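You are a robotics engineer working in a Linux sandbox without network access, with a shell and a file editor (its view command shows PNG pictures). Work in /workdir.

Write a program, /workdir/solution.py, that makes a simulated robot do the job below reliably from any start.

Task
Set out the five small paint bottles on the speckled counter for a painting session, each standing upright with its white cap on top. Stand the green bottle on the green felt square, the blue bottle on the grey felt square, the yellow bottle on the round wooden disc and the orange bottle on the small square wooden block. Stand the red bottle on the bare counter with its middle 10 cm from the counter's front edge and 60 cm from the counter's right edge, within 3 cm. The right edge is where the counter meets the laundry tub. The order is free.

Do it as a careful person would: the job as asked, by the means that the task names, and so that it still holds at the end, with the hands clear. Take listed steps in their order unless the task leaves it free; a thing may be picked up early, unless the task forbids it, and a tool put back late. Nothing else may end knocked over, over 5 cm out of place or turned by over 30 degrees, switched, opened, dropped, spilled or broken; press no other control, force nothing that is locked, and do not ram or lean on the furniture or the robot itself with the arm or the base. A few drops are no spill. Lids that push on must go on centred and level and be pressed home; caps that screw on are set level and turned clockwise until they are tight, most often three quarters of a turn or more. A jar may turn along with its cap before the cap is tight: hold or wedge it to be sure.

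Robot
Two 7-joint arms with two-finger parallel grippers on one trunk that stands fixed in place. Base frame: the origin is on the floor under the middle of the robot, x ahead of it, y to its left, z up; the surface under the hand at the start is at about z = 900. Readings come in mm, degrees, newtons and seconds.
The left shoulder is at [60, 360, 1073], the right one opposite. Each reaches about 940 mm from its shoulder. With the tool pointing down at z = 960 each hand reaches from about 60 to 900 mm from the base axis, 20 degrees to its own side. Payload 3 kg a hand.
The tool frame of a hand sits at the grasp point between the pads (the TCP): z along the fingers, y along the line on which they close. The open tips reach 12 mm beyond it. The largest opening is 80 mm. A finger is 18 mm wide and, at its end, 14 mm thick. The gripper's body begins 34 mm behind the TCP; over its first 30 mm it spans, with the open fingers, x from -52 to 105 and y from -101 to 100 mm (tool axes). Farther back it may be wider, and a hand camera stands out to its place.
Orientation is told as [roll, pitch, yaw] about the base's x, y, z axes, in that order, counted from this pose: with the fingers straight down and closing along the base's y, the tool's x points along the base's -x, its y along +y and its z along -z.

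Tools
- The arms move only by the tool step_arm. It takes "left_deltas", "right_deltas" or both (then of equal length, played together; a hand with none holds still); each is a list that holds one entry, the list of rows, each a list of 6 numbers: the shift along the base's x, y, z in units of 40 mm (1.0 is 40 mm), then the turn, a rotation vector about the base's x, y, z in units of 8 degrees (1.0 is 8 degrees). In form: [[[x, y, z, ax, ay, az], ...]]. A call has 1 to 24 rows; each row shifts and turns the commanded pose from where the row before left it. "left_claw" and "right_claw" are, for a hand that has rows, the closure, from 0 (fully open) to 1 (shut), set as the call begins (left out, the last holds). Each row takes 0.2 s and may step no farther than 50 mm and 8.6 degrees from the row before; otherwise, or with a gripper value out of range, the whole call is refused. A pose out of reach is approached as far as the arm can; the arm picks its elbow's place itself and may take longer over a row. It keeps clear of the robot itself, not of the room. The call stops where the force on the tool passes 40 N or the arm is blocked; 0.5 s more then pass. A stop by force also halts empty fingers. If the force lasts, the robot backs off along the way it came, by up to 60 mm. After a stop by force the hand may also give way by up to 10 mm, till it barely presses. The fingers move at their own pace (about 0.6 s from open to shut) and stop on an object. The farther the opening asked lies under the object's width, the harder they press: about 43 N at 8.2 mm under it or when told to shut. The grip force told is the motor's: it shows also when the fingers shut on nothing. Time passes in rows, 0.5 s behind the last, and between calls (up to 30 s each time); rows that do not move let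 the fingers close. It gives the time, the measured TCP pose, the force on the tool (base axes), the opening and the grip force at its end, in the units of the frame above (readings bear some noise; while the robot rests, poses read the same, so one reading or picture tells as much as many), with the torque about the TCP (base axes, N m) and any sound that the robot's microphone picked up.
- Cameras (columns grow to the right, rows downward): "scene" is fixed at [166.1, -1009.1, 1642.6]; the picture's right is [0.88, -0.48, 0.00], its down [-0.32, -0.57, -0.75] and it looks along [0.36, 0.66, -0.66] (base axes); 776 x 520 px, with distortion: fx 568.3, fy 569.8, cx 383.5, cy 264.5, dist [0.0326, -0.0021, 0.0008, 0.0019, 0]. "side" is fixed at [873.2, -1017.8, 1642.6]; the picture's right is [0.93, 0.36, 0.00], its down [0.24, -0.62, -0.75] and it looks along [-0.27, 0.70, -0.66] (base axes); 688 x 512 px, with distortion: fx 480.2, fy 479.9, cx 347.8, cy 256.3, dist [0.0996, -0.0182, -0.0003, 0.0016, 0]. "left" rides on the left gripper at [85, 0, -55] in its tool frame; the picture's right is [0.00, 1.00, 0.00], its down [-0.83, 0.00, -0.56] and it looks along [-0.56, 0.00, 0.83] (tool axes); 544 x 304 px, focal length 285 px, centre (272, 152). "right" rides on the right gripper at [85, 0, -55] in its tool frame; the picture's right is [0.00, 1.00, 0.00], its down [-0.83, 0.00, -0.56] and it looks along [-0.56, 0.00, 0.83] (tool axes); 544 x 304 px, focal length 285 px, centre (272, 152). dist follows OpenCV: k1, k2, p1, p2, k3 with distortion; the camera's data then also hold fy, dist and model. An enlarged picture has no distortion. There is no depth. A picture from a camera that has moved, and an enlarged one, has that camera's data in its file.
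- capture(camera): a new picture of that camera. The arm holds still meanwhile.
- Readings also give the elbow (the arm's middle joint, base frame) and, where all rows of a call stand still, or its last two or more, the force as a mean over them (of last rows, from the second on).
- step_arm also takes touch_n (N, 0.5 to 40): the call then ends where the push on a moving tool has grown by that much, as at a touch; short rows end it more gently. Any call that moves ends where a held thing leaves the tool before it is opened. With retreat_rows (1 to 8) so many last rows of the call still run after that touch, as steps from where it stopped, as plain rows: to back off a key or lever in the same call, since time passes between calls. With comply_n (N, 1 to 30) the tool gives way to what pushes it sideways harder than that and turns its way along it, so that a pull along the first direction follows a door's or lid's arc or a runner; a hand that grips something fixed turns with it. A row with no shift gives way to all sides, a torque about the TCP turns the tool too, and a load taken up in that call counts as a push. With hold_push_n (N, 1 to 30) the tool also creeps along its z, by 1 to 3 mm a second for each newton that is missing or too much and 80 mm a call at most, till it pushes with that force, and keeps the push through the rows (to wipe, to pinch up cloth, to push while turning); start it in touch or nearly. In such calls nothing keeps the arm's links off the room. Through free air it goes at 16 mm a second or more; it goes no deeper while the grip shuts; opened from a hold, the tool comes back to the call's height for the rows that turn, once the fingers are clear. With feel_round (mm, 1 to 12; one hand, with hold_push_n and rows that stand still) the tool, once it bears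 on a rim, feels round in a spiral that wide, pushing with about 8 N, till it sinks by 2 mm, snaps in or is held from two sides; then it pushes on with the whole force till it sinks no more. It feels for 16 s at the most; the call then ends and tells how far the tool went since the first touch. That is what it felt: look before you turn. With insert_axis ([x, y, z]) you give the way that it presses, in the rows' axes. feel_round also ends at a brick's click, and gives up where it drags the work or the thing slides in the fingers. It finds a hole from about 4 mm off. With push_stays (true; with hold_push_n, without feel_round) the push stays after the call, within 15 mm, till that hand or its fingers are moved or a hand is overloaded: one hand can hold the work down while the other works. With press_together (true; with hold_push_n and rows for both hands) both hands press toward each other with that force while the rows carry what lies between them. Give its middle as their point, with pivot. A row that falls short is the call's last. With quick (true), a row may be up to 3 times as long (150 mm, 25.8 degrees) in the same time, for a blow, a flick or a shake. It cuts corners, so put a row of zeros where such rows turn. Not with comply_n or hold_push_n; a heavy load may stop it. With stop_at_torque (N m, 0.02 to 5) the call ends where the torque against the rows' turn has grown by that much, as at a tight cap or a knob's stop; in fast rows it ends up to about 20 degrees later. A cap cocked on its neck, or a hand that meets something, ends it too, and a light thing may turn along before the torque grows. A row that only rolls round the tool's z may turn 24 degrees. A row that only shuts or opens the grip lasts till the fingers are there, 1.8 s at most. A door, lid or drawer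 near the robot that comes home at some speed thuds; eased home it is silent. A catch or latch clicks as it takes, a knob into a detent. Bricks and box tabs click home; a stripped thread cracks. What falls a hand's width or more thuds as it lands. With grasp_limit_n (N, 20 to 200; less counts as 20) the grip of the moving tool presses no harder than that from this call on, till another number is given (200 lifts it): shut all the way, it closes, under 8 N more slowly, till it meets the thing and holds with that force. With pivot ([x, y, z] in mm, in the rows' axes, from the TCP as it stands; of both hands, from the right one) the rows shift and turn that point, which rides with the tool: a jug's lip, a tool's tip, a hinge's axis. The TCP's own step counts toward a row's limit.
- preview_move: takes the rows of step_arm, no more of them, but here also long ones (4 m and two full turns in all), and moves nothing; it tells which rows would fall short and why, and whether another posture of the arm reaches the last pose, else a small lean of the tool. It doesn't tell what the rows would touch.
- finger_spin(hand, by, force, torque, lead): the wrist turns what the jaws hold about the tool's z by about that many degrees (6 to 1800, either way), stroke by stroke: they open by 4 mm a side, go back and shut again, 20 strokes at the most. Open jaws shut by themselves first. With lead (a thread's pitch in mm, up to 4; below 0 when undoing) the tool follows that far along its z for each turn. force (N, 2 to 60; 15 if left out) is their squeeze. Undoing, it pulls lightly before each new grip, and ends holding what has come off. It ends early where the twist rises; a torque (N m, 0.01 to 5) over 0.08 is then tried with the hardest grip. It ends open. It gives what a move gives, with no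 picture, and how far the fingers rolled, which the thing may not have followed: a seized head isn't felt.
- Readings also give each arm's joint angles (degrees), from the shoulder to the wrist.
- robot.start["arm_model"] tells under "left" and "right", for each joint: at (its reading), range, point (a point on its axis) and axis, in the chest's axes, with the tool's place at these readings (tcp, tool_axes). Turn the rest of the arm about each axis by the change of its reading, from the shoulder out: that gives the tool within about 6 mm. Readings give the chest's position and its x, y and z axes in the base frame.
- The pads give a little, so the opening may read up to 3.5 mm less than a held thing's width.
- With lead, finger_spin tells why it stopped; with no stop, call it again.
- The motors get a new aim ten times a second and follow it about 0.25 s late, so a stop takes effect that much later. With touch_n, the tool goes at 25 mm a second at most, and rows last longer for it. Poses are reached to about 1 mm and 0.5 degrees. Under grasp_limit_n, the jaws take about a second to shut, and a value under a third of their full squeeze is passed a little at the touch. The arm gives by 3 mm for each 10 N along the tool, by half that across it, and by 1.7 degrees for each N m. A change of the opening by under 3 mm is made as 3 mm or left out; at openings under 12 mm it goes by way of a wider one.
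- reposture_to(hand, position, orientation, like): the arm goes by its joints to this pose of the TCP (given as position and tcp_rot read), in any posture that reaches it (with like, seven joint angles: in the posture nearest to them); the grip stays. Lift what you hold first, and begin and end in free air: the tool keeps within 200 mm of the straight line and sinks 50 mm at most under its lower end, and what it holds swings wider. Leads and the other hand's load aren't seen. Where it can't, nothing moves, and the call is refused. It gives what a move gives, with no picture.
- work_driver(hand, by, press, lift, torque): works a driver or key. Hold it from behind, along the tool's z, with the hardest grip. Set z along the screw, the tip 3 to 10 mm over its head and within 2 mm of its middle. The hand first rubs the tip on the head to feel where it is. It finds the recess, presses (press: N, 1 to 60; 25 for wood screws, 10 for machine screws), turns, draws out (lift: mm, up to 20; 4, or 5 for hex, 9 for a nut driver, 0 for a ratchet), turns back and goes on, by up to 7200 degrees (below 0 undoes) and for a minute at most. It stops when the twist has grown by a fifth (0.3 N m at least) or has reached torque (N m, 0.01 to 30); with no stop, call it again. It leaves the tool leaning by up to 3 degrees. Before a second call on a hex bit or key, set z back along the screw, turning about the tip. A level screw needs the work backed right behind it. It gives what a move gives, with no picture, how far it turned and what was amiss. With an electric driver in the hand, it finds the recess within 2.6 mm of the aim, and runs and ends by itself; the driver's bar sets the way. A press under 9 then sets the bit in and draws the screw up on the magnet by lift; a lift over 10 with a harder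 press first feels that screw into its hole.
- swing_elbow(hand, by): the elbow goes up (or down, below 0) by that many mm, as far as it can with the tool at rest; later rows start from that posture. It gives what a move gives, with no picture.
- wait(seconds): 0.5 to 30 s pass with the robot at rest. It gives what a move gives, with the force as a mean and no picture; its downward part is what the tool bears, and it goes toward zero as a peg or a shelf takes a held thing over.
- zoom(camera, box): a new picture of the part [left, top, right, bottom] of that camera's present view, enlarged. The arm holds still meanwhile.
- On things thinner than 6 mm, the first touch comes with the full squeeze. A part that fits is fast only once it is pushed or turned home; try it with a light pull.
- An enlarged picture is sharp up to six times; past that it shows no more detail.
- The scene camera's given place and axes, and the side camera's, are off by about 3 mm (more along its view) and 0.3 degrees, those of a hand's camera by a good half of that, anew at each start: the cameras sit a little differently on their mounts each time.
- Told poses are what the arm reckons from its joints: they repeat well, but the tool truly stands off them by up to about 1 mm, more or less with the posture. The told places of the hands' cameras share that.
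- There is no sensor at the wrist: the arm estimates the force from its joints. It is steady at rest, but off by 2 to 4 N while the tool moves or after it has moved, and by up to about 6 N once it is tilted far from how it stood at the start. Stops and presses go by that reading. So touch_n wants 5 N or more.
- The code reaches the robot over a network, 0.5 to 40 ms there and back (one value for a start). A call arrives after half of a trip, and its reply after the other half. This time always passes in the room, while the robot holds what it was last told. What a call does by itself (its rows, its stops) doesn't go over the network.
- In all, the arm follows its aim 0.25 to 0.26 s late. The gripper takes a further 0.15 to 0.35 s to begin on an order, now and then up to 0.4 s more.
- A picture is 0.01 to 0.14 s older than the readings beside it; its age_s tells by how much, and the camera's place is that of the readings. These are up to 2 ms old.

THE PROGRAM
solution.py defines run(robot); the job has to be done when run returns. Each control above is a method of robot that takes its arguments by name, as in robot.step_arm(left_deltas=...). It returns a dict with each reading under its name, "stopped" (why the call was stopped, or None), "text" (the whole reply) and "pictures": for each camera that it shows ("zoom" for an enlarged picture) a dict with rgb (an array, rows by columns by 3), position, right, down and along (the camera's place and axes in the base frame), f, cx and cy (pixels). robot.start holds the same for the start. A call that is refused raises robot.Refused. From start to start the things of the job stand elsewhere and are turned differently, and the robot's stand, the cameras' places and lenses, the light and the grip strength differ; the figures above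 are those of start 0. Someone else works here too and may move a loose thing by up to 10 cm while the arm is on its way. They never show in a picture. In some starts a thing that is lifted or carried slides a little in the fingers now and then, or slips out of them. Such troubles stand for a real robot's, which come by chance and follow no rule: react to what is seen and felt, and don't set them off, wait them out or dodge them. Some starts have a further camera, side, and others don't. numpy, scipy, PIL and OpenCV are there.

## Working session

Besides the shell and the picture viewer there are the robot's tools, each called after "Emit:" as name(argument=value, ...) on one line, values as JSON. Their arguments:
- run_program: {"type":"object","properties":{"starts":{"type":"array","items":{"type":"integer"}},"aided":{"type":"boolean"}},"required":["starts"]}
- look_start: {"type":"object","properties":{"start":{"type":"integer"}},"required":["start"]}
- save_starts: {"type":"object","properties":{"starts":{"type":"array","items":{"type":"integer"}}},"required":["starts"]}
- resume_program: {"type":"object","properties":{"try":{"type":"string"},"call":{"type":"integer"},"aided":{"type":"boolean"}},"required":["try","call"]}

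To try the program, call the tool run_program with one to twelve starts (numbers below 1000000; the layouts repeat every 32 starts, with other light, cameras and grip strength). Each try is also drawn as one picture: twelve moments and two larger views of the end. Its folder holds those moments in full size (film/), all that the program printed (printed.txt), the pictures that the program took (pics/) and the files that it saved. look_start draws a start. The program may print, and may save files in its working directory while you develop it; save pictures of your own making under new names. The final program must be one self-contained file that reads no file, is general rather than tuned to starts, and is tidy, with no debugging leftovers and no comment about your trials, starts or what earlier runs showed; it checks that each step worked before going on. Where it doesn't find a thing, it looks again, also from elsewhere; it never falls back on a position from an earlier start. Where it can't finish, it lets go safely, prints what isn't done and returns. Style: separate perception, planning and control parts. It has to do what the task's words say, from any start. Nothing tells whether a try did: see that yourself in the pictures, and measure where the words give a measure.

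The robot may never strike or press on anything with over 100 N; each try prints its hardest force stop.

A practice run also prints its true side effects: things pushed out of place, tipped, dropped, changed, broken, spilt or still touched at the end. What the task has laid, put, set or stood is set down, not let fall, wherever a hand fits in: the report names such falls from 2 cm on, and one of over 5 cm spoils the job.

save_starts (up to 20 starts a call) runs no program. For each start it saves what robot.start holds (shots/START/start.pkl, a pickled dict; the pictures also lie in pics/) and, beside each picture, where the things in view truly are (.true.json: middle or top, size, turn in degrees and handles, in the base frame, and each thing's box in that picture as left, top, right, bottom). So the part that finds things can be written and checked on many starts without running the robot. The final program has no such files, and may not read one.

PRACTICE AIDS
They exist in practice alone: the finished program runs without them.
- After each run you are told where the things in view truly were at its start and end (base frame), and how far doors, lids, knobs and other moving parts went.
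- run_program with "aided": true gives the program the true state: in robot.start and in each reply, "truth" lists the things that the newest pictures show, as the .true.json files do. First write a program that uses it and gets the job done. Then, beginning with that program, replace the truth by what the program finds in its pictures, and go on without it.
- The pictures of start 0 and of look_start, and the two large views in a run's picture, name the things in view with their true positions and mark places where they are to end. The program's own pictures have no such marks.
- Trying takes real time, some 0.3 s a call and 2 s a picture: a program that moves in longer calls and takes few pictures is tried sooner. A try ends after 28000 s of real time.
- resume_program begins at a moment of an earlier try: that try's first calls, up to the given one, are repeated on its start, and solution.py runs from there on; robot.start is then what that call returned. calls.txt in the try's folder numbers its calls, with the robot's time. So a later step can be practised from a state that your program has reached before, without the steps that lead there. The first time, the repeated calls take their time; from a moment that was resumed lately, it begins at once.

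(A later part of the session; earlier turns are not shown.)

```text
truly, at the end (base frame, mm): paint bottle middle [682.0, 369.0, 955.0], turned 113.0 degrees; felt patch middle [680.0, 370.0, 903.0], turned 0.0 degrees; paint bottle middle [566.0, 387.0, 955.0], turned -90.0 degrees; felt patch middle [566.0, 386.0, 903.0], turned 178.0 degrees; paint bottle middle [562.0, -260.0, 957.0], turned 137.0 degrees; wooden blank middle [561.0, -259.0, 904.0], turned 59.0 degrees; paint bottle middle [520.0, 132.0, 973.0], turned -40.0 degrees; printing block middle [518.0, 130.0, 912.0], turned 84.0 degrees; paint bottle middle [581.0, -78.0, 949.0], turned 0.0 degrees; dye counter top top [600.0, -60.0, 900.0], turned -90.0 degrees; magnifier light middle [562.0, 506.0, 969.0], turned -90.0 degrees; magnifier light switch middle [562.0, 512.0, 920.0], turned to -10.0 degrees (shut -10.0, open 10.0); spare battery middle [680.0, 490.0, 925.0], turned 0.0 degrees; flat battery middle [680.0, 530.0, 925.0], turned 0.0 degrees; batik wax pot dial middle [752.0, 340.0, 932.0], turned to 0.0 degrees (shut 0.0, open 140.0); batik wax pot middle [835.0, 340.0, 955.0], turned -90.0 degrees
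truly, parts that move: hot plate dial turns from 0 (shut) to 160 (open) degrees: 0 at the start, 0 to 0 on the way, 0 at the end; magnifier light switch turns from -10 (shut) to 10 (open) degrees: -10 at the start, -10 to -10 on the way, -10 at the end; ultrasonic cleaner start key slides from 0 (shut) to 3 (open) mm: -0 at the start, -0 to -0 on the way, -0 at the end; ultrasonic cleaner lid turns from 0 (shut) to 95 (open) degrees: -0 at the start, -0 to -0 on the way, -0 at the end; batik wax pot dial turns from 0 (shut) to 140 (open) degrees: 0 at the start, 0 to 0 on the way, 0 at the end; wool wash bottle pump slides from 0 (shut) to 16 (open) mm: -0 at the start, -0 to -0 on the way, -0 at the end; kettle switch turns from 0 (shut) to 14 (open) degrees: 0 at the start, 0 to 0 on the way, 0 at the end; kettle lid turns from 0 (shut) to 82 (open) degrees: -0 at the start, -0 to -0 on the way, -0 at the end
All five bottles stand on their places.
calls 167 shots 45 clock 220.0 cpu 22

start 121: the program ran to its end; ended at 234 s after 174 calls; force stops 0; side effects: none; picture: runs/014_start121/film.png
truly, at the start (base frame, mm): paint bottle middle [575.0, 230.0, 949.0], turned 27.0 degrees; felt patch middle [730.0, 357.0, 903.0], turned 95.0 degrees; paint bottle middle [720.0, 230.0, 949.0], turned 0.0 degrees; felt patch middle [600.0, 320.0, 903.0], turned 0.0 degrees; paint bottle middle [575.0, -218.0, 949.0], turned 165.0 degrees; wooden blank middle [622.0, -307.0, 904.0], turned -118.0 degrees; paint bottle middle [653.0, -209.0, 949.0], turned 7.0 degrees; printing block middle [651.0, 210.0, 912.0], turned 87.0 degrees; paint bottle middle [613.0, 96.0, 949.0], turned -113.0 degrees; dye counter top top [650.0, -110.0, 900.0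], turned -90.0 degrees; magnifier light middle [612.0, 456.0, 969.0], turned -90.0 degrees; magnifier light switch middle [612.0, 462.0, 920.0], turned to -10.0 degrees (shut -10.0, open 10.0); hot plate dial middle [707.0, -320.0, 939.0], turned to 0.0 degrees (shut 0.0, open 160.0); spare battery middle [730.0, 440.0, 925.0], turned 0.0 degrees; dye pot middle [860.0, -270.0, 1035.0], turned -90.0 degrees; ultrasonic cleaner start key middle [804.0, 10.0, 942.0], slid to -0.0 (shut 0.0, open 3.0)
truly, at the end (base frame, mm): paint bottle middle [733.0, 357.0, 955.0], turned -3.0 degrees; felt patch middle [730.0, 357.0, 903.0], turned 95.0 degrees; paint bottle middle [600.0, 320.0, 955.0], turned 20.0 degrees; felt patch middle [600.0, 320.0, 903.0], turned 0.0 degrees; paint bottle middle [622.0, -308.0, 957.0], turned 125.0 degrees; wooden blank middle [622.0, -307.0, 904.0], turned -118.0 degrees; paint bottle middle [651.0, 212.0, 973.0], turned 7.0 degrees; printing block middle [651.0, 210.0, 912.0], turned 87.0 degrees; paint bottle middle [623.0, -134.0, 949.0], turned -113.0 degrees; dye counter top top [650.0, -110.0, 900.0], turned -90.0 degrees; magnifier light middle [612.0, 456.0, 969.0], turned -90.0 degrees; magnifier light switch middle [612.0, 462.0, 920.0], turned to -10.0 degrees (shut -10.0, open 10.0); spare battery middle [730.0, 440.0, 925.0], turned 0.0 degrees; flat battery middle [730.0, 480.0, 925.0], turned 0.0 degrees; batik wax pot dial middle [802.0, 290.0, 932.0], turned to 0.0 degrees (shut 0.0, open 140.0); batik wax pot middle [885.0, 290.0, 955.0], turned -90.0 degrees
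truly, parts that move: magnifier light switch turns from -10 (shut) to 10 (open) degrees: -10 at the start, -10 to -10 on the way, -10 at the end; hot plate dial turns from 0 (shut) to 160 (open) degrees: 0 at the start, 0 to 0 on the way, 0 at the end; ultrasonic cleaner start key slides from 0 (shut) to 3 (open) mm: -0 at the start, -0 to -0 on the way, -0 at the end; ultrasonic cleaner lid turns from 0 (shut) to 95 (open) degrees: -0 at the start, -0 to -0 on the way, -0 at the end; wool wash bottle pump slides from 0 (shut) to 16 (open) mm: -0 at the start, -0 to -0 on the way, -0 at the end; kettle switch turns from 0 (shut) to 14 (open) degrees: 0 at the start, 0 to 0 on the way, 0 at the end; batik wax pot dial turns from 0 (shut) to 140 (open) degrees: 0 at the start, 0 to 0 on the way, 0 at the end; dye tools drawer slides from 0 (shut) to 328 (open) mm: 0 at the start, 0 to 0 on the way, 0 at the end
All five bottles stand on their places.
calls 174 shots 47 clock 233.8 cpu 22

start 122: the program ran to its end; ended at 229 s after 171 calls; force stops 0; side effects: none; picture: runs/014_start122/film.png
truly, at the start (base frame, mm): paint bottle middle [580.0, 170.0, 949.0], turned 0.0 degrees; felt patch middle [747.0, 287.0, 903.0], turned 85.0 degrees; paint bottle middle [740.0, 169.0, 949.0], turned -19.0 degrees; felt patch middle [588.0, 256.0, 903.0], turned -151.0 degrees; paint bottle middle [589.0, -247.0, 949.0], turned 35.0 degrees; wooden blank middle [625.0, -368.0, 904.0], turned 3.0 degrees; paint bottle middle [685.0, -226.0, 949.0], turned 157.0 degrees; printing block middle [578.0, 104.0, 912.0], turned 91.0 degrees; paint bottle middle [639.0, 3.0, 949.0], turned 45.0 degrees; dye counter top top [650.0, -160.0, 900.0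], turned -90.0 degrees; hot plate dial middle [707.0, -370.0, 939.0], turned to 0.0 degrees (shut 0.0, open 160.0); dye jug middle [620.0, -520.0, 972.0], turned -90.0 degrees; batik wax pot dial middle [802.0, 240.0, 932.0], turned to 0.0 degrees (shut 0.0, open 140.0); magnifier light middle [612.0, 406.0, 969.0], turned -90.0 degrees; dye pot middle [860.0, -320.0, 1035.0], turned -90.0 degrees; spare battery middle [730.0, 390.0, 925.0], turned 0.0 degrees
truly, at the end (base frame, mm): paint bottle middle [750.0, 287.0, 955.0], turned -1.0 degrees; felt patch middle [747.0, 287.0, 903.0], turned 85.0 degrees; paint bottle middle [588.0, 257.0, 955.0], turned -19.0 degrees; felt patch middle [588.0, 256.0, 903.0], turned -151.0 degrees; paint bottle middle [627.0, -369.0, 957.0], turned -95.0 degrees; wooden blank middle [625.0, -368.0, 904.0], turned 3.0 degrees; paint bottle middle [579.0, 105.0, 973.0], turned 157.0 degrees; printing block middle [578.0, 104.0, 912.0], turned 91.0 degrees; paint bottle middle [623.0, -177.0, 949.0], turned 55.0 degrees; dye counter top top [650.0, -160.0, 900.0], turned -90.0 degrees; magnifier light middle [612.0, 406.0, 969.0], turned -90.0 degrees; magnifier light switch middle [612.0, 412.0, 920.0], turned to -10.0 degrees (shut -10.0, open 10.0); spare battery middle [730.0, 390.0, 925.0], turned 0.0 degrees; flat battery middle [730.0, 430.0, 925.0], turned 0.0 degrees; batik wax pot dial middle [802.0, 240.0, 932.0], turned to 0.0 degrees (shut 0.0, open 140.0); batik wax pot middle [885.0, 240.0, 955.0], turned -90.0 degrees
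truly, parts that move: hot plate dial turns from 0 (shut) to 160 (open) degrees: 0 at the start, 0 to 0 on the way, 0 at the end; batik wax pot dial turns from 0 (shut) to 140 (open) degrees: 0 at the start, 0 to 0 on the way, 0 at the end; magnifier light switch turns from -10 (shut) to 10 (open) degrees: -10 at the start, -10 to -10 on the way, -10 at the end; ultrasonic cleaner start key slides from 0 (shut) to 3 (open) mm: -0 at the start, -0 to -0 on the way, -0 at the end; ultrasonic cleaner lid turns from 0 (shut) to 95 (open) degrees: -0 at the start, -0 to -0 on the way, -0 at the end; wool wash bottle pump slides from 0 (shut) to 16 (open) mm: -0 at the start, -0 to -0 on the way, -0 at the end; kettle switch turns from 0 (shut) to 14 (open) degrees: 0 at the start, 0 to 0 on the way, 0 at the end; dye tools drawer slides from 0 (shut) to 328 (open) mm: 0 at the start, 0 to 0 on the way, 0 at the end
All five bottles stand on their places.
calls 171 shots 47 clock 229.4 cpu 24

start 123: the program ran to its end; ended at 224 s after 168 calls; force stops 0; side effects: none; picture: runs/014_start123/film.png
truly, at the start (base frame, mm): paint bottle middle [520.0, 223.0, 949.0], turned -1.0 degrees; felt patch middle [617.0, 336.0, 903.0], turned -163.0 degrees; paint bottle middle [670.0, 230.0, 949.0], turned 0.0 degrees; felt patch middle [545.0, 119.0, 903.0], turned -32.0 degrees; paint bottle middle [536.0, -176.0, 949.0], turned 36.0 degrees; wooden blank middle [525.0, -296.0, 904.0], turned -33.0 degrees; paint bottle middle [620.0, -190.0, 949.0], turned 0.0 degrees; printing block middle [642.0, 78.0, 912.0], turned -177.0 degrees; paint bottle middle [580.0, 20.0, 949.0], turned 0.0 degrees; dye counter top top [600.0, -110.0, 900.0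], turned -90.0 degrees; dye pot middle [810.0, -270.0, 1035.0], turned -90.0 degrees; hot plate dial middle [657.0, -320.0, 939.0], turned to 0.0 degrees (shut 0.0, open 160.0); hot plate middle [802.0, -270.0, 941.0], turned -90.0 degrees; dye jug middle [570.0, -470.0, 972.0], turned -90.0 degrees; batik wax pot dial middle [752.0, 290.0, 932.0], turned to 0.0 degrees (shut 0.0, open 140.0); magnifier light middle [562.0, 456.0, 969.0], turned -90.0 degrees
truly, at the end (base frame, mm): paint bottle middle [617.0, 336.0, 955.0], turned 39.0 degrees; felt patch middle [617.0, 336.0, 903.0], turned -163.0 degrees; paint bottle middle [546.0, 119.0, 955.0], turned 0.0 degrees; felt patch middle [545.0, 119.0, 903.0], turned -32.0 degrees; paint bottle middle [527.0, -297.0, 957.0], turned 36.0 degrees; wooden blank middle [525.0, -296.0, 904.0], turned -33.0 degrees; paint bottle middle [645.0, 80.0, 973.0], turned 0.0 degrees; printing block middle [642.0, 78.0, 912.0], turned -177.0 degrees; paint bottle middle [581.0, -127.0, 949.0], turned -30.0 degrees; dye counter top top [600.0, -110.0, 900.0], turned -90.0 degrees; magnifier light middle [562.0, 456.0, 969.0], turned -90.0 degrees; magnifier light switch middle [562.0, 462.0, 920.0], turned to -10.0 degrees (shut -10.0, open 10.0); spare battery middle [680.0, 440.0, 925.0], turned 0.0 degrees; flat battery middle [680.0, 480.0, 925.0], turned 0.0 degrees; batik wax pot dial middle [752.0, 290.0, 932.0], turned to 0.0 degrees (shut 0.0, open 140.0); batik wax pot middle [835.0, 290.0, 955.0], turned -90.0 degrees
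truly, parts that move: hot plate dial turns from 0 (shut) to 160 (open) degrees: 0 at the start, 0 to 0 on the way, 0 at the end; batik wax pot dial turns from 0 (shut) to 140 (open) degrees: 0 at the start, 0 to 0 on the way, 0 at the end; magnifier light switch turns from -10 (shut) to 10 (open) degrees: -10 at the start, -10 to -10 on the way, -10 at the end; ultrasonic cleaner start key slides from 0 (shut) to 3 (open) mm: -0 at the start, -0 to -0 on the way, -0 at the end; ultrasonic cleaner lid turns from 0 (shut) to 95 (open) degrees: -0 at the start, -0 to -0 on the way, -0 at the end; wool wash bottle pump slides from 0 (shut) to 16 (open) mm: -0 at the start, -0 to -0 on the way, -0 at the end; kettle switch turns from 0 (shut) to 14 (open) degrees: 0 at the start, 0 to 0 on the way, 0 at the end; kettle lid turns from 0 (shut) to 82 (open) degrees: -0 at the start, -0 to -0 on the way, -0 at the end
All five bottles stand on their places.
calls 168 shots 45 clock 224.1 cpu 23

start 124: the program ran to its end; ended at 206 s after 161 calls; force stops 0; side effects: none; picture: runs/014_start124/film.png
truly, at the start (base frame, mm): paint bottle middle [564.0, 254.0, 949.0], turned 23.0 degrees; felt patch middle [697.0, 362.0, 903.0], turned -11.0 degrees; paint bottle middle [686.0, 276.0, 949.0], turned -9.0 degrees; felt patch middle [588.0, 163.0, 903.0], turned 170.0 degrees; paint bottle middle [549.0, -166.0, 949.0], turned -32.0 degrees; wooden blank middle [590.0, -250.0, 904.0], turned 0.0 degrees; paint bottle middle [632.0, -170.0, 949.0], turned -36.0 degrees; printing block middle [655.0, -24.0, 912.0], turned 160.0 degrees; paint bottle middle [580.0, 70.0, 949.0], turned 0.0 degrees; dye counter top top [600.0, -60.0, 900.0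], turned -90.0 degrees; hot plate dial middle [657.0, -270.0, 939.0], turned to 0.0 degrees (shut 0.0, open 160.0); magnifier light middle [562.0, 506.0, 969.0], turned -90.0 degrees; dye jug middle [570.0, -420.0, 972.0], turned -90.0 degrees; magnifier light switch middle [562.0, 512.0, 920.0], turned to -10.0 degrees (shut -10.0, open 10.0); dye pot middle [810.0, -220.0, 1035.0], turned -90.0 degrees; batik wax pot dial middle [752.0, 340.0, 932.0], turned to 0.0 degrees (shut 0.0, open 140.0)
truly, at the end (base frame, mm): paint bottle middle [698.0, 364.0, 955.0], turned 33.0 degrees; felt patch middle [697.0, 362.0, 903.0], turned -11.0 degrees; paint bottle middle [589.0, 164.0, 955.0], turned -9.0 degrees; felt patch middle [588.0, 163.0, 903.0], turned 170.0 degrees; paint bottle middle [591.0, -250.0, 957.0], turned -32.0 degrees; wooden blank middle [590.0, -250.0, 904.0], turned 0.0 degrees; paint bottle middle [659.0, -25.0, 973.0], turned -46.0 degrees; printing block middle [655.0, -24.0, 912.0], turned 160.0 degrees; paint bottle middle [582.0, -83.0, 949.0], turned 0.0 degrees; dye counter top top [600.0, -60.0, 900.0], turned -90.0 degrees; magnifier light middle [562.0, 506.0, 969.0], turned -90.0 degrees; magnifier light switch middle [562.0, 512.0, 920.0], turned to -10.0 degrees (shut -10.0, open 10.0); spare battery middle [680.0, 490.0, 925.0], turned 0.0 degrees; batik wax pot dial middle [752.0, 340.0, 932.0], turned to 0.0 degrees (shut 0.0, open 140.0); flat battery middle [680.0, 530.0, 925.0], turned 0.0 degrees; batik wax pot middle [835.0, 340.0, 955.0], turned -90.0 degrees
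truly, parts that move: hot plate dial turns from 0 (shut) to 160 (open) degrees: 0 at the start, 0 to 0 on the way, 0 at the end; magnifier light switch turns from -10 (shut) to 10 (open) degrees: -10 at the start, -10 to -10 on the way, -10 at the end; batik wax pot dial turns from 0 (shut) to 140 (open) degrees: 0 at the start, 0 to 0 on the way, 0 at the end; ultrasonic cleaner start key slides from 0 (shut) to 3 (open) mm: -0 at the start, -0 to -0 on the way, -0 at the end; wool wash bottle pump slides from 0 (shut) to 16 (open) mm: -0 at the start, -0 to -0 on the way, -0 at the end; kettle switch turns from 0 (shut) to 14 (open) degrees: 0 at the start, 0 to 0 on the way, 0 at the end; kettle lid turns from 0 (shut) to 82 (open) degrees: -0 at the start, -0 to -0 on the way, -0 at the end; ultrasonic cleaner lid turns from 0 (shut) to 95 (open) degrees: -0 at the start, -0 to -0 on the way, -0 at the end
All five bottles stand on their places.
calls 161 shots 43 clock 206.0 cpu 22

start 125: the program ran to its end; ended at 381 s after 265 calls; force stops 0; side effects: none; picture: runs/014_start125/film.png
truly, at the start (base frame, mm): paint bottle middle [518.0, 248.0, 949.0], turned 48.0 degrees; felt patch middle [680.0, 320.0, 903.0], turned 0.0 degrees; paint bottle middle [654.0, 229.0, 949.0], turned 34.0 degrees; felt patch middle [556.0, 344.0, 903.0], turned 178.0 degrees; paint bottle middle [530.0, -200.0, 949.0], turned 0.0 degrees; wooden blank middle [575.0, -298.0, 904.0], turned 29.0 degrees; paint bottle middle [603.0, -213.0, 949.0], turned -19.0 degrees; printing block middle [551.0, -71.0, 912.0], turned 110.0 degrees; paint bottle middle [580.0, 20.0, 949.0], turned 0.0 degrees; dye counter top top [600.0, -110.0, 900.0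], turned -90.0 degrees; hot plate dial middle [657.0, -320.0, 939.0], turned to 0.0 degrees (shut 0.0, open 160.0); dye jug middle [570.0, -470.0, 972.0], turned -90.0 degrees; dye pot middle [810.0, -270.0, 1035.0], turned -90.0 degrees; hot plate middle [802.0, -270.0, 941.0], turned -90.0 degrees; ultrasonic cleaner start key middle [754.0, 10.0, 942.0], slid to -0.0 (shut 0.0, open 3.0); magnifier light middle [562.0, 456.0, 969.0], turned -90.0 degrees
truly, at the end (base frame, mm): paint bottle middle [684.0, 320.0, 955.0], turned 49.0 degrees; felt patch middle [680.0, 320.0, 903.0], turned 0.0 degrees; paint bottle middle [557.0, 346.0, 955.0], turned 68.0 degrees; felt patch middle [556.0, 344.0, 903.0], turned 178.0 degrees; paint bottle middle [576.0, -299.0, 957.0], turned -30.0 degrees; wooden blank middle [575.0, -298.0, 904.0], turned 29.0 degrees; paint bottle middle [552.0, -71.0, 973.0], turned -19.0 degrees; printing block middle [551.0, -71.0, 912.0], turned 110.0 degrees; paint bottle middle [587.0, -141.0, 949.0], turned 82.0 degrees; dye counter top top [600.0, -110.0, 900.0], turned -90.0 degrees; magnifier light middle [562.0, 456.0, 969.0], turned -90.0 degrees; magnifier light switch middle [562.0, 462.0, 920.0], turned to -10.0 degrees (shut -10.0, open 10.0); spare battery middle [680.0, 440.0, 925.0], turned 0.0 degrees; flat battery middle [680.0, 480.0, 925.0], turned 0.0 degrees; batik wax pot dial middle [752.0, 290.0, 932.0], turned to 0.0 degrees (shut 0.0, open 140.0); batik wax pot middle [835.0, 290.0, 955.0], turned -90.0 degrees
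truly, parts that move: hot plate dial turns from 0 (shut) to 160 (open) degrees: 0 at the start, 0 to 0 on the way, 0 at the end; ultrasonic cleaner start key slides from 0 (shut) to 3 (open) mm: -0 at the start, -0 to -0 on the way, -0 at the end; batik wax pot dial turns from 0 (shut) to 140 (open) degrees: 0 at the start, 0 to 0 on the way, 0 at the end; magnifier light switch turns from -10 (shut) to 10 (open) degrees: -10 at the start, -10 to -10 on the way, -10 at the end; ultrasonic cleaner lid turns from 0 (shut) to 95 (open) degrees: -0 at the start, -0 to -0 on the way, -0 at the end; wool wash bottle pump slides from 0 (shut) to 16 (open) mm: -0 at the start, -0 to -0 on the way, -0 at the end; kettle switch turns from 0 (shut) to 14 (open) degrees: 0 at the start, 0 to 0 on the way, 0 at the end; kettle lid turns from 0 (shut) to 82 (open) degrees: -0 at the start, -0 to -0 on the way, -0 at the end
Interrupted: stopped in row 4 (right hand): the held thing left the tool; the commanded pose is now the measured one
All five bottles stand on their places.
calls 265 shots 65 clock 380.8 cpu 33

start 126: the program ran to its end; ended at 394 s after 295 calls; force stops 0; side effects: none; picture: runs/014_start126/film.png
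truly, at the start (base frame, mm): paint bottle middle [521.0, 216.0, 949.0], turned 153.0 degrees; felt patch middle [690.0, 312.0, 903.0], turned 93.0 degrees; paint bottle middle [670.0, 230.0, 949.0], turned 0.0 degrees; felt patch middle [563.0, 306.0, 903.0], turned -78.0 degrees; paint bottle middle [530.0, -200.0, 949.0], turned 0.0 degrees; wooden blank middle [521.0, -294.0, 904.0], turned -97.0 degrees; paint bottle middle [606.0, -223.0, 949.0], turned -98.0 degrees; printing block middle [616.0, 146.0, 912.0], turned 93.0 degrees; paint bottle middle [565.0, 10.0, 949.0], turned 127.0 degrees; dye counter top top [600.0, -110.0, 900.0], turned -90.0 degrees; hot plate dial middle [657.0, -320.0, 939.0], turned to 0.0 degrees (shut 0.0, open 160.0); dye pot middle [810.0, -270.0, 1035.0], turned -90.0 degrees; hot plate middle [802.0, -270.0, 941.0], turned -90.0 degrees; magnifier light middle [562.0, 456.0, 969.0], turned -90.0 degrees; batik wax pot dial middle [752.0, 290.0, 932.0], turned to 0.0 degrees (shut 0.0, open 140.0); dye jug middle [570.0, -470.0, 972.0], turned -90.0 degrees
truly, at the end (base frame, mm): paint bottle middle [693.0, 314.0, 955.0], turned 134.0 degrees; felt patch middle [690.0, 312.0, 903.0], turned 93.0 degrees; paint bottle middle [563.0, 305.0, 955.0], turned 3.0 degrees; felt patch middle [563.0, 306.0, 903.0], turned -78.0 degrees; paint bottle middle [523.0, -294.0, 957.0], turned 0.0 degrees; wooden blank middle [521.0, -294.0, 904.0], turned -97.0 degrees; paint bottle middle [617.0, 147.0, 973.0], turned -96.0 degrees; printing block middle [616.0, 146.0, 912.0], turned 93.0 degrees; paint bottle middle [578.0, -134.0, 949.0], turned 176.0 degrees; dye counter top top [600.0, -110.0, 900.0], turned -90.0 degrees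; magnifier light middle [562.0, 456.0, 969.0], turned -90.0 degrees; magnifier light switch middle [562.0, 462.0, 920.0], turned to -10.0 degrees (shut -10.0, open 10.0); spare battery middle [680.0, 440.0, 925.0], turned 0.0 degrees; batik wax pot dial middle [752.0, 290.0, 932.0], turned to 0.0 degrees (shut 0.0, open 140.0); flat battery middle [680.0, 480.0, 925.0], turned 0.0 degrees; batik wax pot middle [835.0, 290.0, 955.0], turned -90.0 degrees
truly, parts that move: hot plate dial turns from 0 (shut) to 160 (open) degrees: 0 at the start, 0 to 0 on the way, 0 at the end; batik wax pot dial turns from 0 (shut) to 140 (open) degrees: 0 at the start, 0 to 0 on the way, 0 at the end; ultrasonic cleaner start key slides from 0 (shut) to 3 (open) mm: -0 at the start, -0 to -0 on the way, -0 at the end; magnifier light switch turns from -10 (shut) to 10 (open) degrees: -10 at the start, -10 to -10 on the way, -10 at the end; ultrasonic cleaner lid turns from 0 (shut) to 95 (open) degrees: -0 at the start, -0 to -0 on the way, -0 at the end; wool wash bottle pump slides from 0 (shut) to 16 (open) mm: -0 at the start, -0 to -0 on the way, -0 at the end; kettle switch turns from 0 (shut) to 14 (open) degrees: 0 at the start, 0 to 0 on the way, 0 at the end; kettle lid turns from 0 (shut) to 82 (open) degrees: -0 at the start, -0 to -0 on the way, -0 at the end
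Interrupted: stopped in row 5 (right hand): the held thing left the tool; the commanded pose is now the measured one
Interrupted: stopped in row 5 (right hand): the held thing left the tool; the commanded pose is now the measured one
Interrupted: something is in the hand's way
Interrupted: stopped in row 2 (right hand): the held thing left the tool; the commanded pose is now the measured one
All five bottles stand on their places.
calls 295 shots 70 clock 393.6 cpu 37

start 127: the program ran to its end; ended at 227 s after 167 calls; force stops 0; side effects: none; picture: runs/014_start127/film.png
truly, at the start (base frame, mm): paint bottle middle [590.0, 261.0, 949.0], turned -48.0 degrees; felt patch middle [755.0, 400.0, 903.0], turned -9.0 degrees; paint bottle middle [704.0, 287.0, 949.0], turned 178.0 degrees; felt patch middle [600.0, 370.0, 903.0], turned 0.0 degrees; paint bottle middle [580.0, -150.0, 949.0], turned 0.0 degrees; wooden blank middle [592.0, -270.0, 904.0], turned 20.0 degrees; paint bottle middle [662.0, -169.0, 949.0], turned 107.0 degrees; printing block middle [707.0, 126.0, 912.0], turned 30.0 degrees; paint bottle middle [622.0, 135.0, 949.0], turned -133.0 degrees; dye counter top top [650.0, -60.0, 900.0], turned -90.0 degrees; hot plate dial middle [707.0, -270.0, 939.0], turned to 0.0 degrees (shut 0.0, open 160.0); dye pot middle [860.0, -220.0, 1035.0], turned -90.0 degrees; dye jug middle [620.0, -420.0, 972.0], turned -90.0 degrees; hot plate middle [852.0, -220.0, 941.0], turned -90.0 degrees; magnifier light middle [612.0, 506.0, 969.0], turned -90.0 degrees; ultrasonic cleaner start key middle [804.0, 60.0, 942.0], slid to -0.0 (shut 0.0, open 3.0)
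truly, at the end (base frame, mm): paint bottle middle [755.0, 400.0, 955.0], turned -47.0 degrees; felt patch middle [755.0, 400.0, 903.0], turned -9.0 degrees; paint bottle middle [599.0, 372.0, 955.0], turned 177.0 degrees; felt patch middle [600.0, 370.0, 903.0], turned 0.0 degrees; paint bottle middle [594.0, -273.0, 957.0], turned -30.0 degrees; wooden blank middle [592.0, -270.0, 904.0], turned 20.0 degrees; paint bottle middle [710.0, 129.0, 973.0], turned 107.0 degrees; printing block middle [707.0, 126.0, 912.0], turned 31.0 degrees; paint bottle middle [633.0, -77.0, 949.0], turned -133.0 degrees; dye counter top top [650.0, -60.0, 900.0], turned -90.0 degrees; magnifier light middle [612.0, 506.0, 969.0], turned -90.0 degrees; magnifier light switch middle [612.0, 512.0, 920.0], turned to -10.0 degrees (shut -10.0, open 10.0); spare battery middle [730.0, 490.0, 925.0], turned 0.0 degrees; flat battery middle [730.0, 530.0, 925.0], turned 0.0 degrees; batik wax pot dial middle [802.0, 340.0, 932.0], turned to 0.0 degrees (shut 0.0, open 140.0); batik wax pot middle [885.0, 340.0, 955.0], turned -90.0 degrees
truly, parts that move: hot plate dial turns from 0 (shut) to 160 (open) degrees: 0 at the start, 0 to 0 on the way, 0 at the end; ultrasonic cleaner start key slides from 0 (shut) to 3 (open) mm: -0 at the start, -0 to -0 on the way, -0 at the end; batik wax pot dial turns from 0 (shut) to 140 (open) degrees: 0 at the start, 0 to 0 on the way, 0 at the end; magnifier light switch turns from -10 (shut) to 10 (open) degrees: -10 at the start, -10 to -10 on the way, -10 at the end; ultrasonic cleaner lid turns from 0 (shut) to 95 (open) degrees: -0 at the start, -0 to -0 on the way, -0 at the end; wool wash bottle pump slides from 0 (shut) to 16 (open) mm: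 -0 at the start, -0 to -0 on the way, -0 at the end; kettle switch turns from 0 (shut) to 14 (open) degrees: 0 at the start, 0 to 0 on the way, 0 at the end; kettle lid turns from 0 (shut) to 82 (open) degrees: -0 at the start, -0 to -0 on the way, -0 at the end
All five bottles stand on their places.
calls 167 shots 45 clock 227.1 cpu 23

start 111: the program ran to its end; ended at 226 s after 170 calls; force stops 0; side effects: none; picture: runs/014_start111/film.png
truly, at the start (base frame, mm): paint bottle middle [550.0, 219.0, 949.0], turned 122.0 degrees; felt patch middle [690.0, 366.0, 903.0], turned 79.0 degrees; paint bottle middle [652.0, 214.0, 949.0], turned -49.0 degrees; felt patch middle [550.0, 320.0, 903.0], turned 0.0 degrees; paint bottle middle [554.0, -225.0, 949.0], turned -19.0 degrees; wooden blank middle [603.0, -317.0, 904.0], turned -140.0 degrees; paint bottle middle [612.0, -204.0, 949.0], turned 2.0 degrees; printing block middle [576.0, 146.0, 912.0], turned -135.0 degrees; paint bottle middle [580.0, 20.0, 949.0], turned 0.0 degrees; dye counter top top [600.0, -110.0, 900.0], turned -90.0 degrees; hot plate dial middle [657.0, -320.0, 939.0], turned to 0.0 degrees (shut 0.0, open 160.0); dye pot middle [810.0, -270.0, 1035.0], turned -90.0 degrees; dye jug middle [570.0, -470.0, 972.0], turned -90.0 degrees; hot plate middle [802.0, -270.0, 941.0], turned -90.0 degrees; ultrasonic cleaner start key middle [754.0, 10.0, 942.0], slid to -0.0 (shut 0.0, open 3.0); magnifier light middle [562.0, 456.0, 969.0], turned -90.0 degrees
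truly, at the end (base frame, mm): paint bottle middle [691.0, 366.0, 955.0], turned 102.0 degrees; felt patch middle [690.0, 366.0, 903.0], turned 79.0 degrees; paint bottle middle [550.0, 322.0, 955.0], turned -29.0 degrees; felt patch middle [550.0, 320.0, 903.0], turned 0.0 degrees; paint bottle middle [604.0, -319.0, 957.0], turned -19.0 degrees; wooden blank middle [603.0, -317.0, 904.0], turned -140.0 degrees; paint bottle middle [578.0, 145.0, 973.0], turned 2.0 degrees; printing block middle [576.0, 146.0, 912.0], turned -135.0 degrees; paint bottle middle [581.0, -130.0, 949.0], turned -30.0 degrees; dye counter top top [600.0, -110.0, 900.0], turned -90.0 degrees; magnifier light middle [562.0, 456.0, 969.0], turned -90.0 degrees; magnifier light switch middle [562.0, 462.0, 920.0], turned to -10.0 degrees (shut -10.0, open 10.0); spare battery middle [680.0, 440.0, 925.0], turned 0.0 degrees; flat battery middle [680.0, 480.0, 925.0], turned 0.0 degrees; batik wax pot dial middle [752.0, 290.0, 932.0], turned to 0.0 degrees (shut 0.0, open 140.0); brass cleaner jug middle [620.0, 660.0, 972.0], turned -90.0 degrees
truly, parts that move: hot plate dial turns from 0 (shut) to 160 (open) degrees: 0 at the start, 0 to 0 on the way, 0 at the end; ultrasonic cleaner start key slides from 0 (shut) to 3 (open) mm: -0 at the start, -0 to -0 on the way, -0 at the end; batik wax pot dial turns from 0 (shut) to 140 (open) degrees: 0 at the start, 0 to 0 on the way, 0 at the end; magnifier light switch turns from -10 (shut) to 10 (open) degrees: -10 at the start, -10 to -10 on the way, -10 at the end; ultrasonic cleaner lid turns from 0 (shut) to 95 (open) degrees: -0 at the start, -0 to -0 on the way, -0 at the end; wool wash bottle pump slides from 0 (shut) to 16 (open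) mm: -0 at the start, -0 to -0 on the way, -0 at the end; kettle switch turns from 0 (shut) to 14 (open) degrees: 0 at the start, 0 to 0 on the way, 0 at the end
All five bottles stand on their places.
calls 170 shots 46 clock 226.0 cpu 23
```

```bash
cd /workdir && ls . src dev runs | head -100 && wc -l src/*.py && cat dev/build.sh
```

```text
.:
dev
pics
runs
shots
solution.py
src
start0

dev:
build.sh
colstat.py
doubts.py
ev.py
floor.py
geo.py
lay.png
lg.sh
lib.py
m2.py
m_hand.png
m_scene0.png
m_scene1.png
m_scene2.png
m_scene3.png
m_sceneB.png
mont.py
moves.py
parts.py
probe_pick.py
prof.py
s.png
s1.png
s2.png
sc_move.py
sc_topple.py
sheet.py
shots.py
show7.py
summ.py
sweep.py
t_bare.py
t_fall.py
t_grey.py
t_order.py
t_room.py
t_things.py
tab.py
tab.txt
tab2.py
tail.py

runs:
003_start4
004_start0
005_start0
005_start1
005_start2
005_start3
005_start4
005_start5
006_start10
006_start11
006_start12
006_start13
006_start14
006_start15
006_start2
006_start4
006_start6
006_start7
006_start8
006_start9
007_start33
007_start34
007_start36
007_start38
007_start43
007_start46
007_start49
007_start54
007_start55
007_start59
008_start0
008_start4
009_start0
009_start1
009_start14
009_start2
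009_start3
009_start5
009_start6
009_start7
010_start10
010_start22
010_start8
010_start9
011_start10
011_start22
011_start9
  103 src/a_head.py
  389 src/b_see.py
  119 src/c_room.py
  373 src/d_plan.py
  404 src/e_act.py
 1388 total
#!/bin/bash
cd /workdir; cat src/?_*.py > solution.py
for f in "$@"; do cat dev/$f.py >> solution.py; done
python -c "import ast;ast.parse(open('/workdir/solution.py').read())" && wc -l solution.py
```

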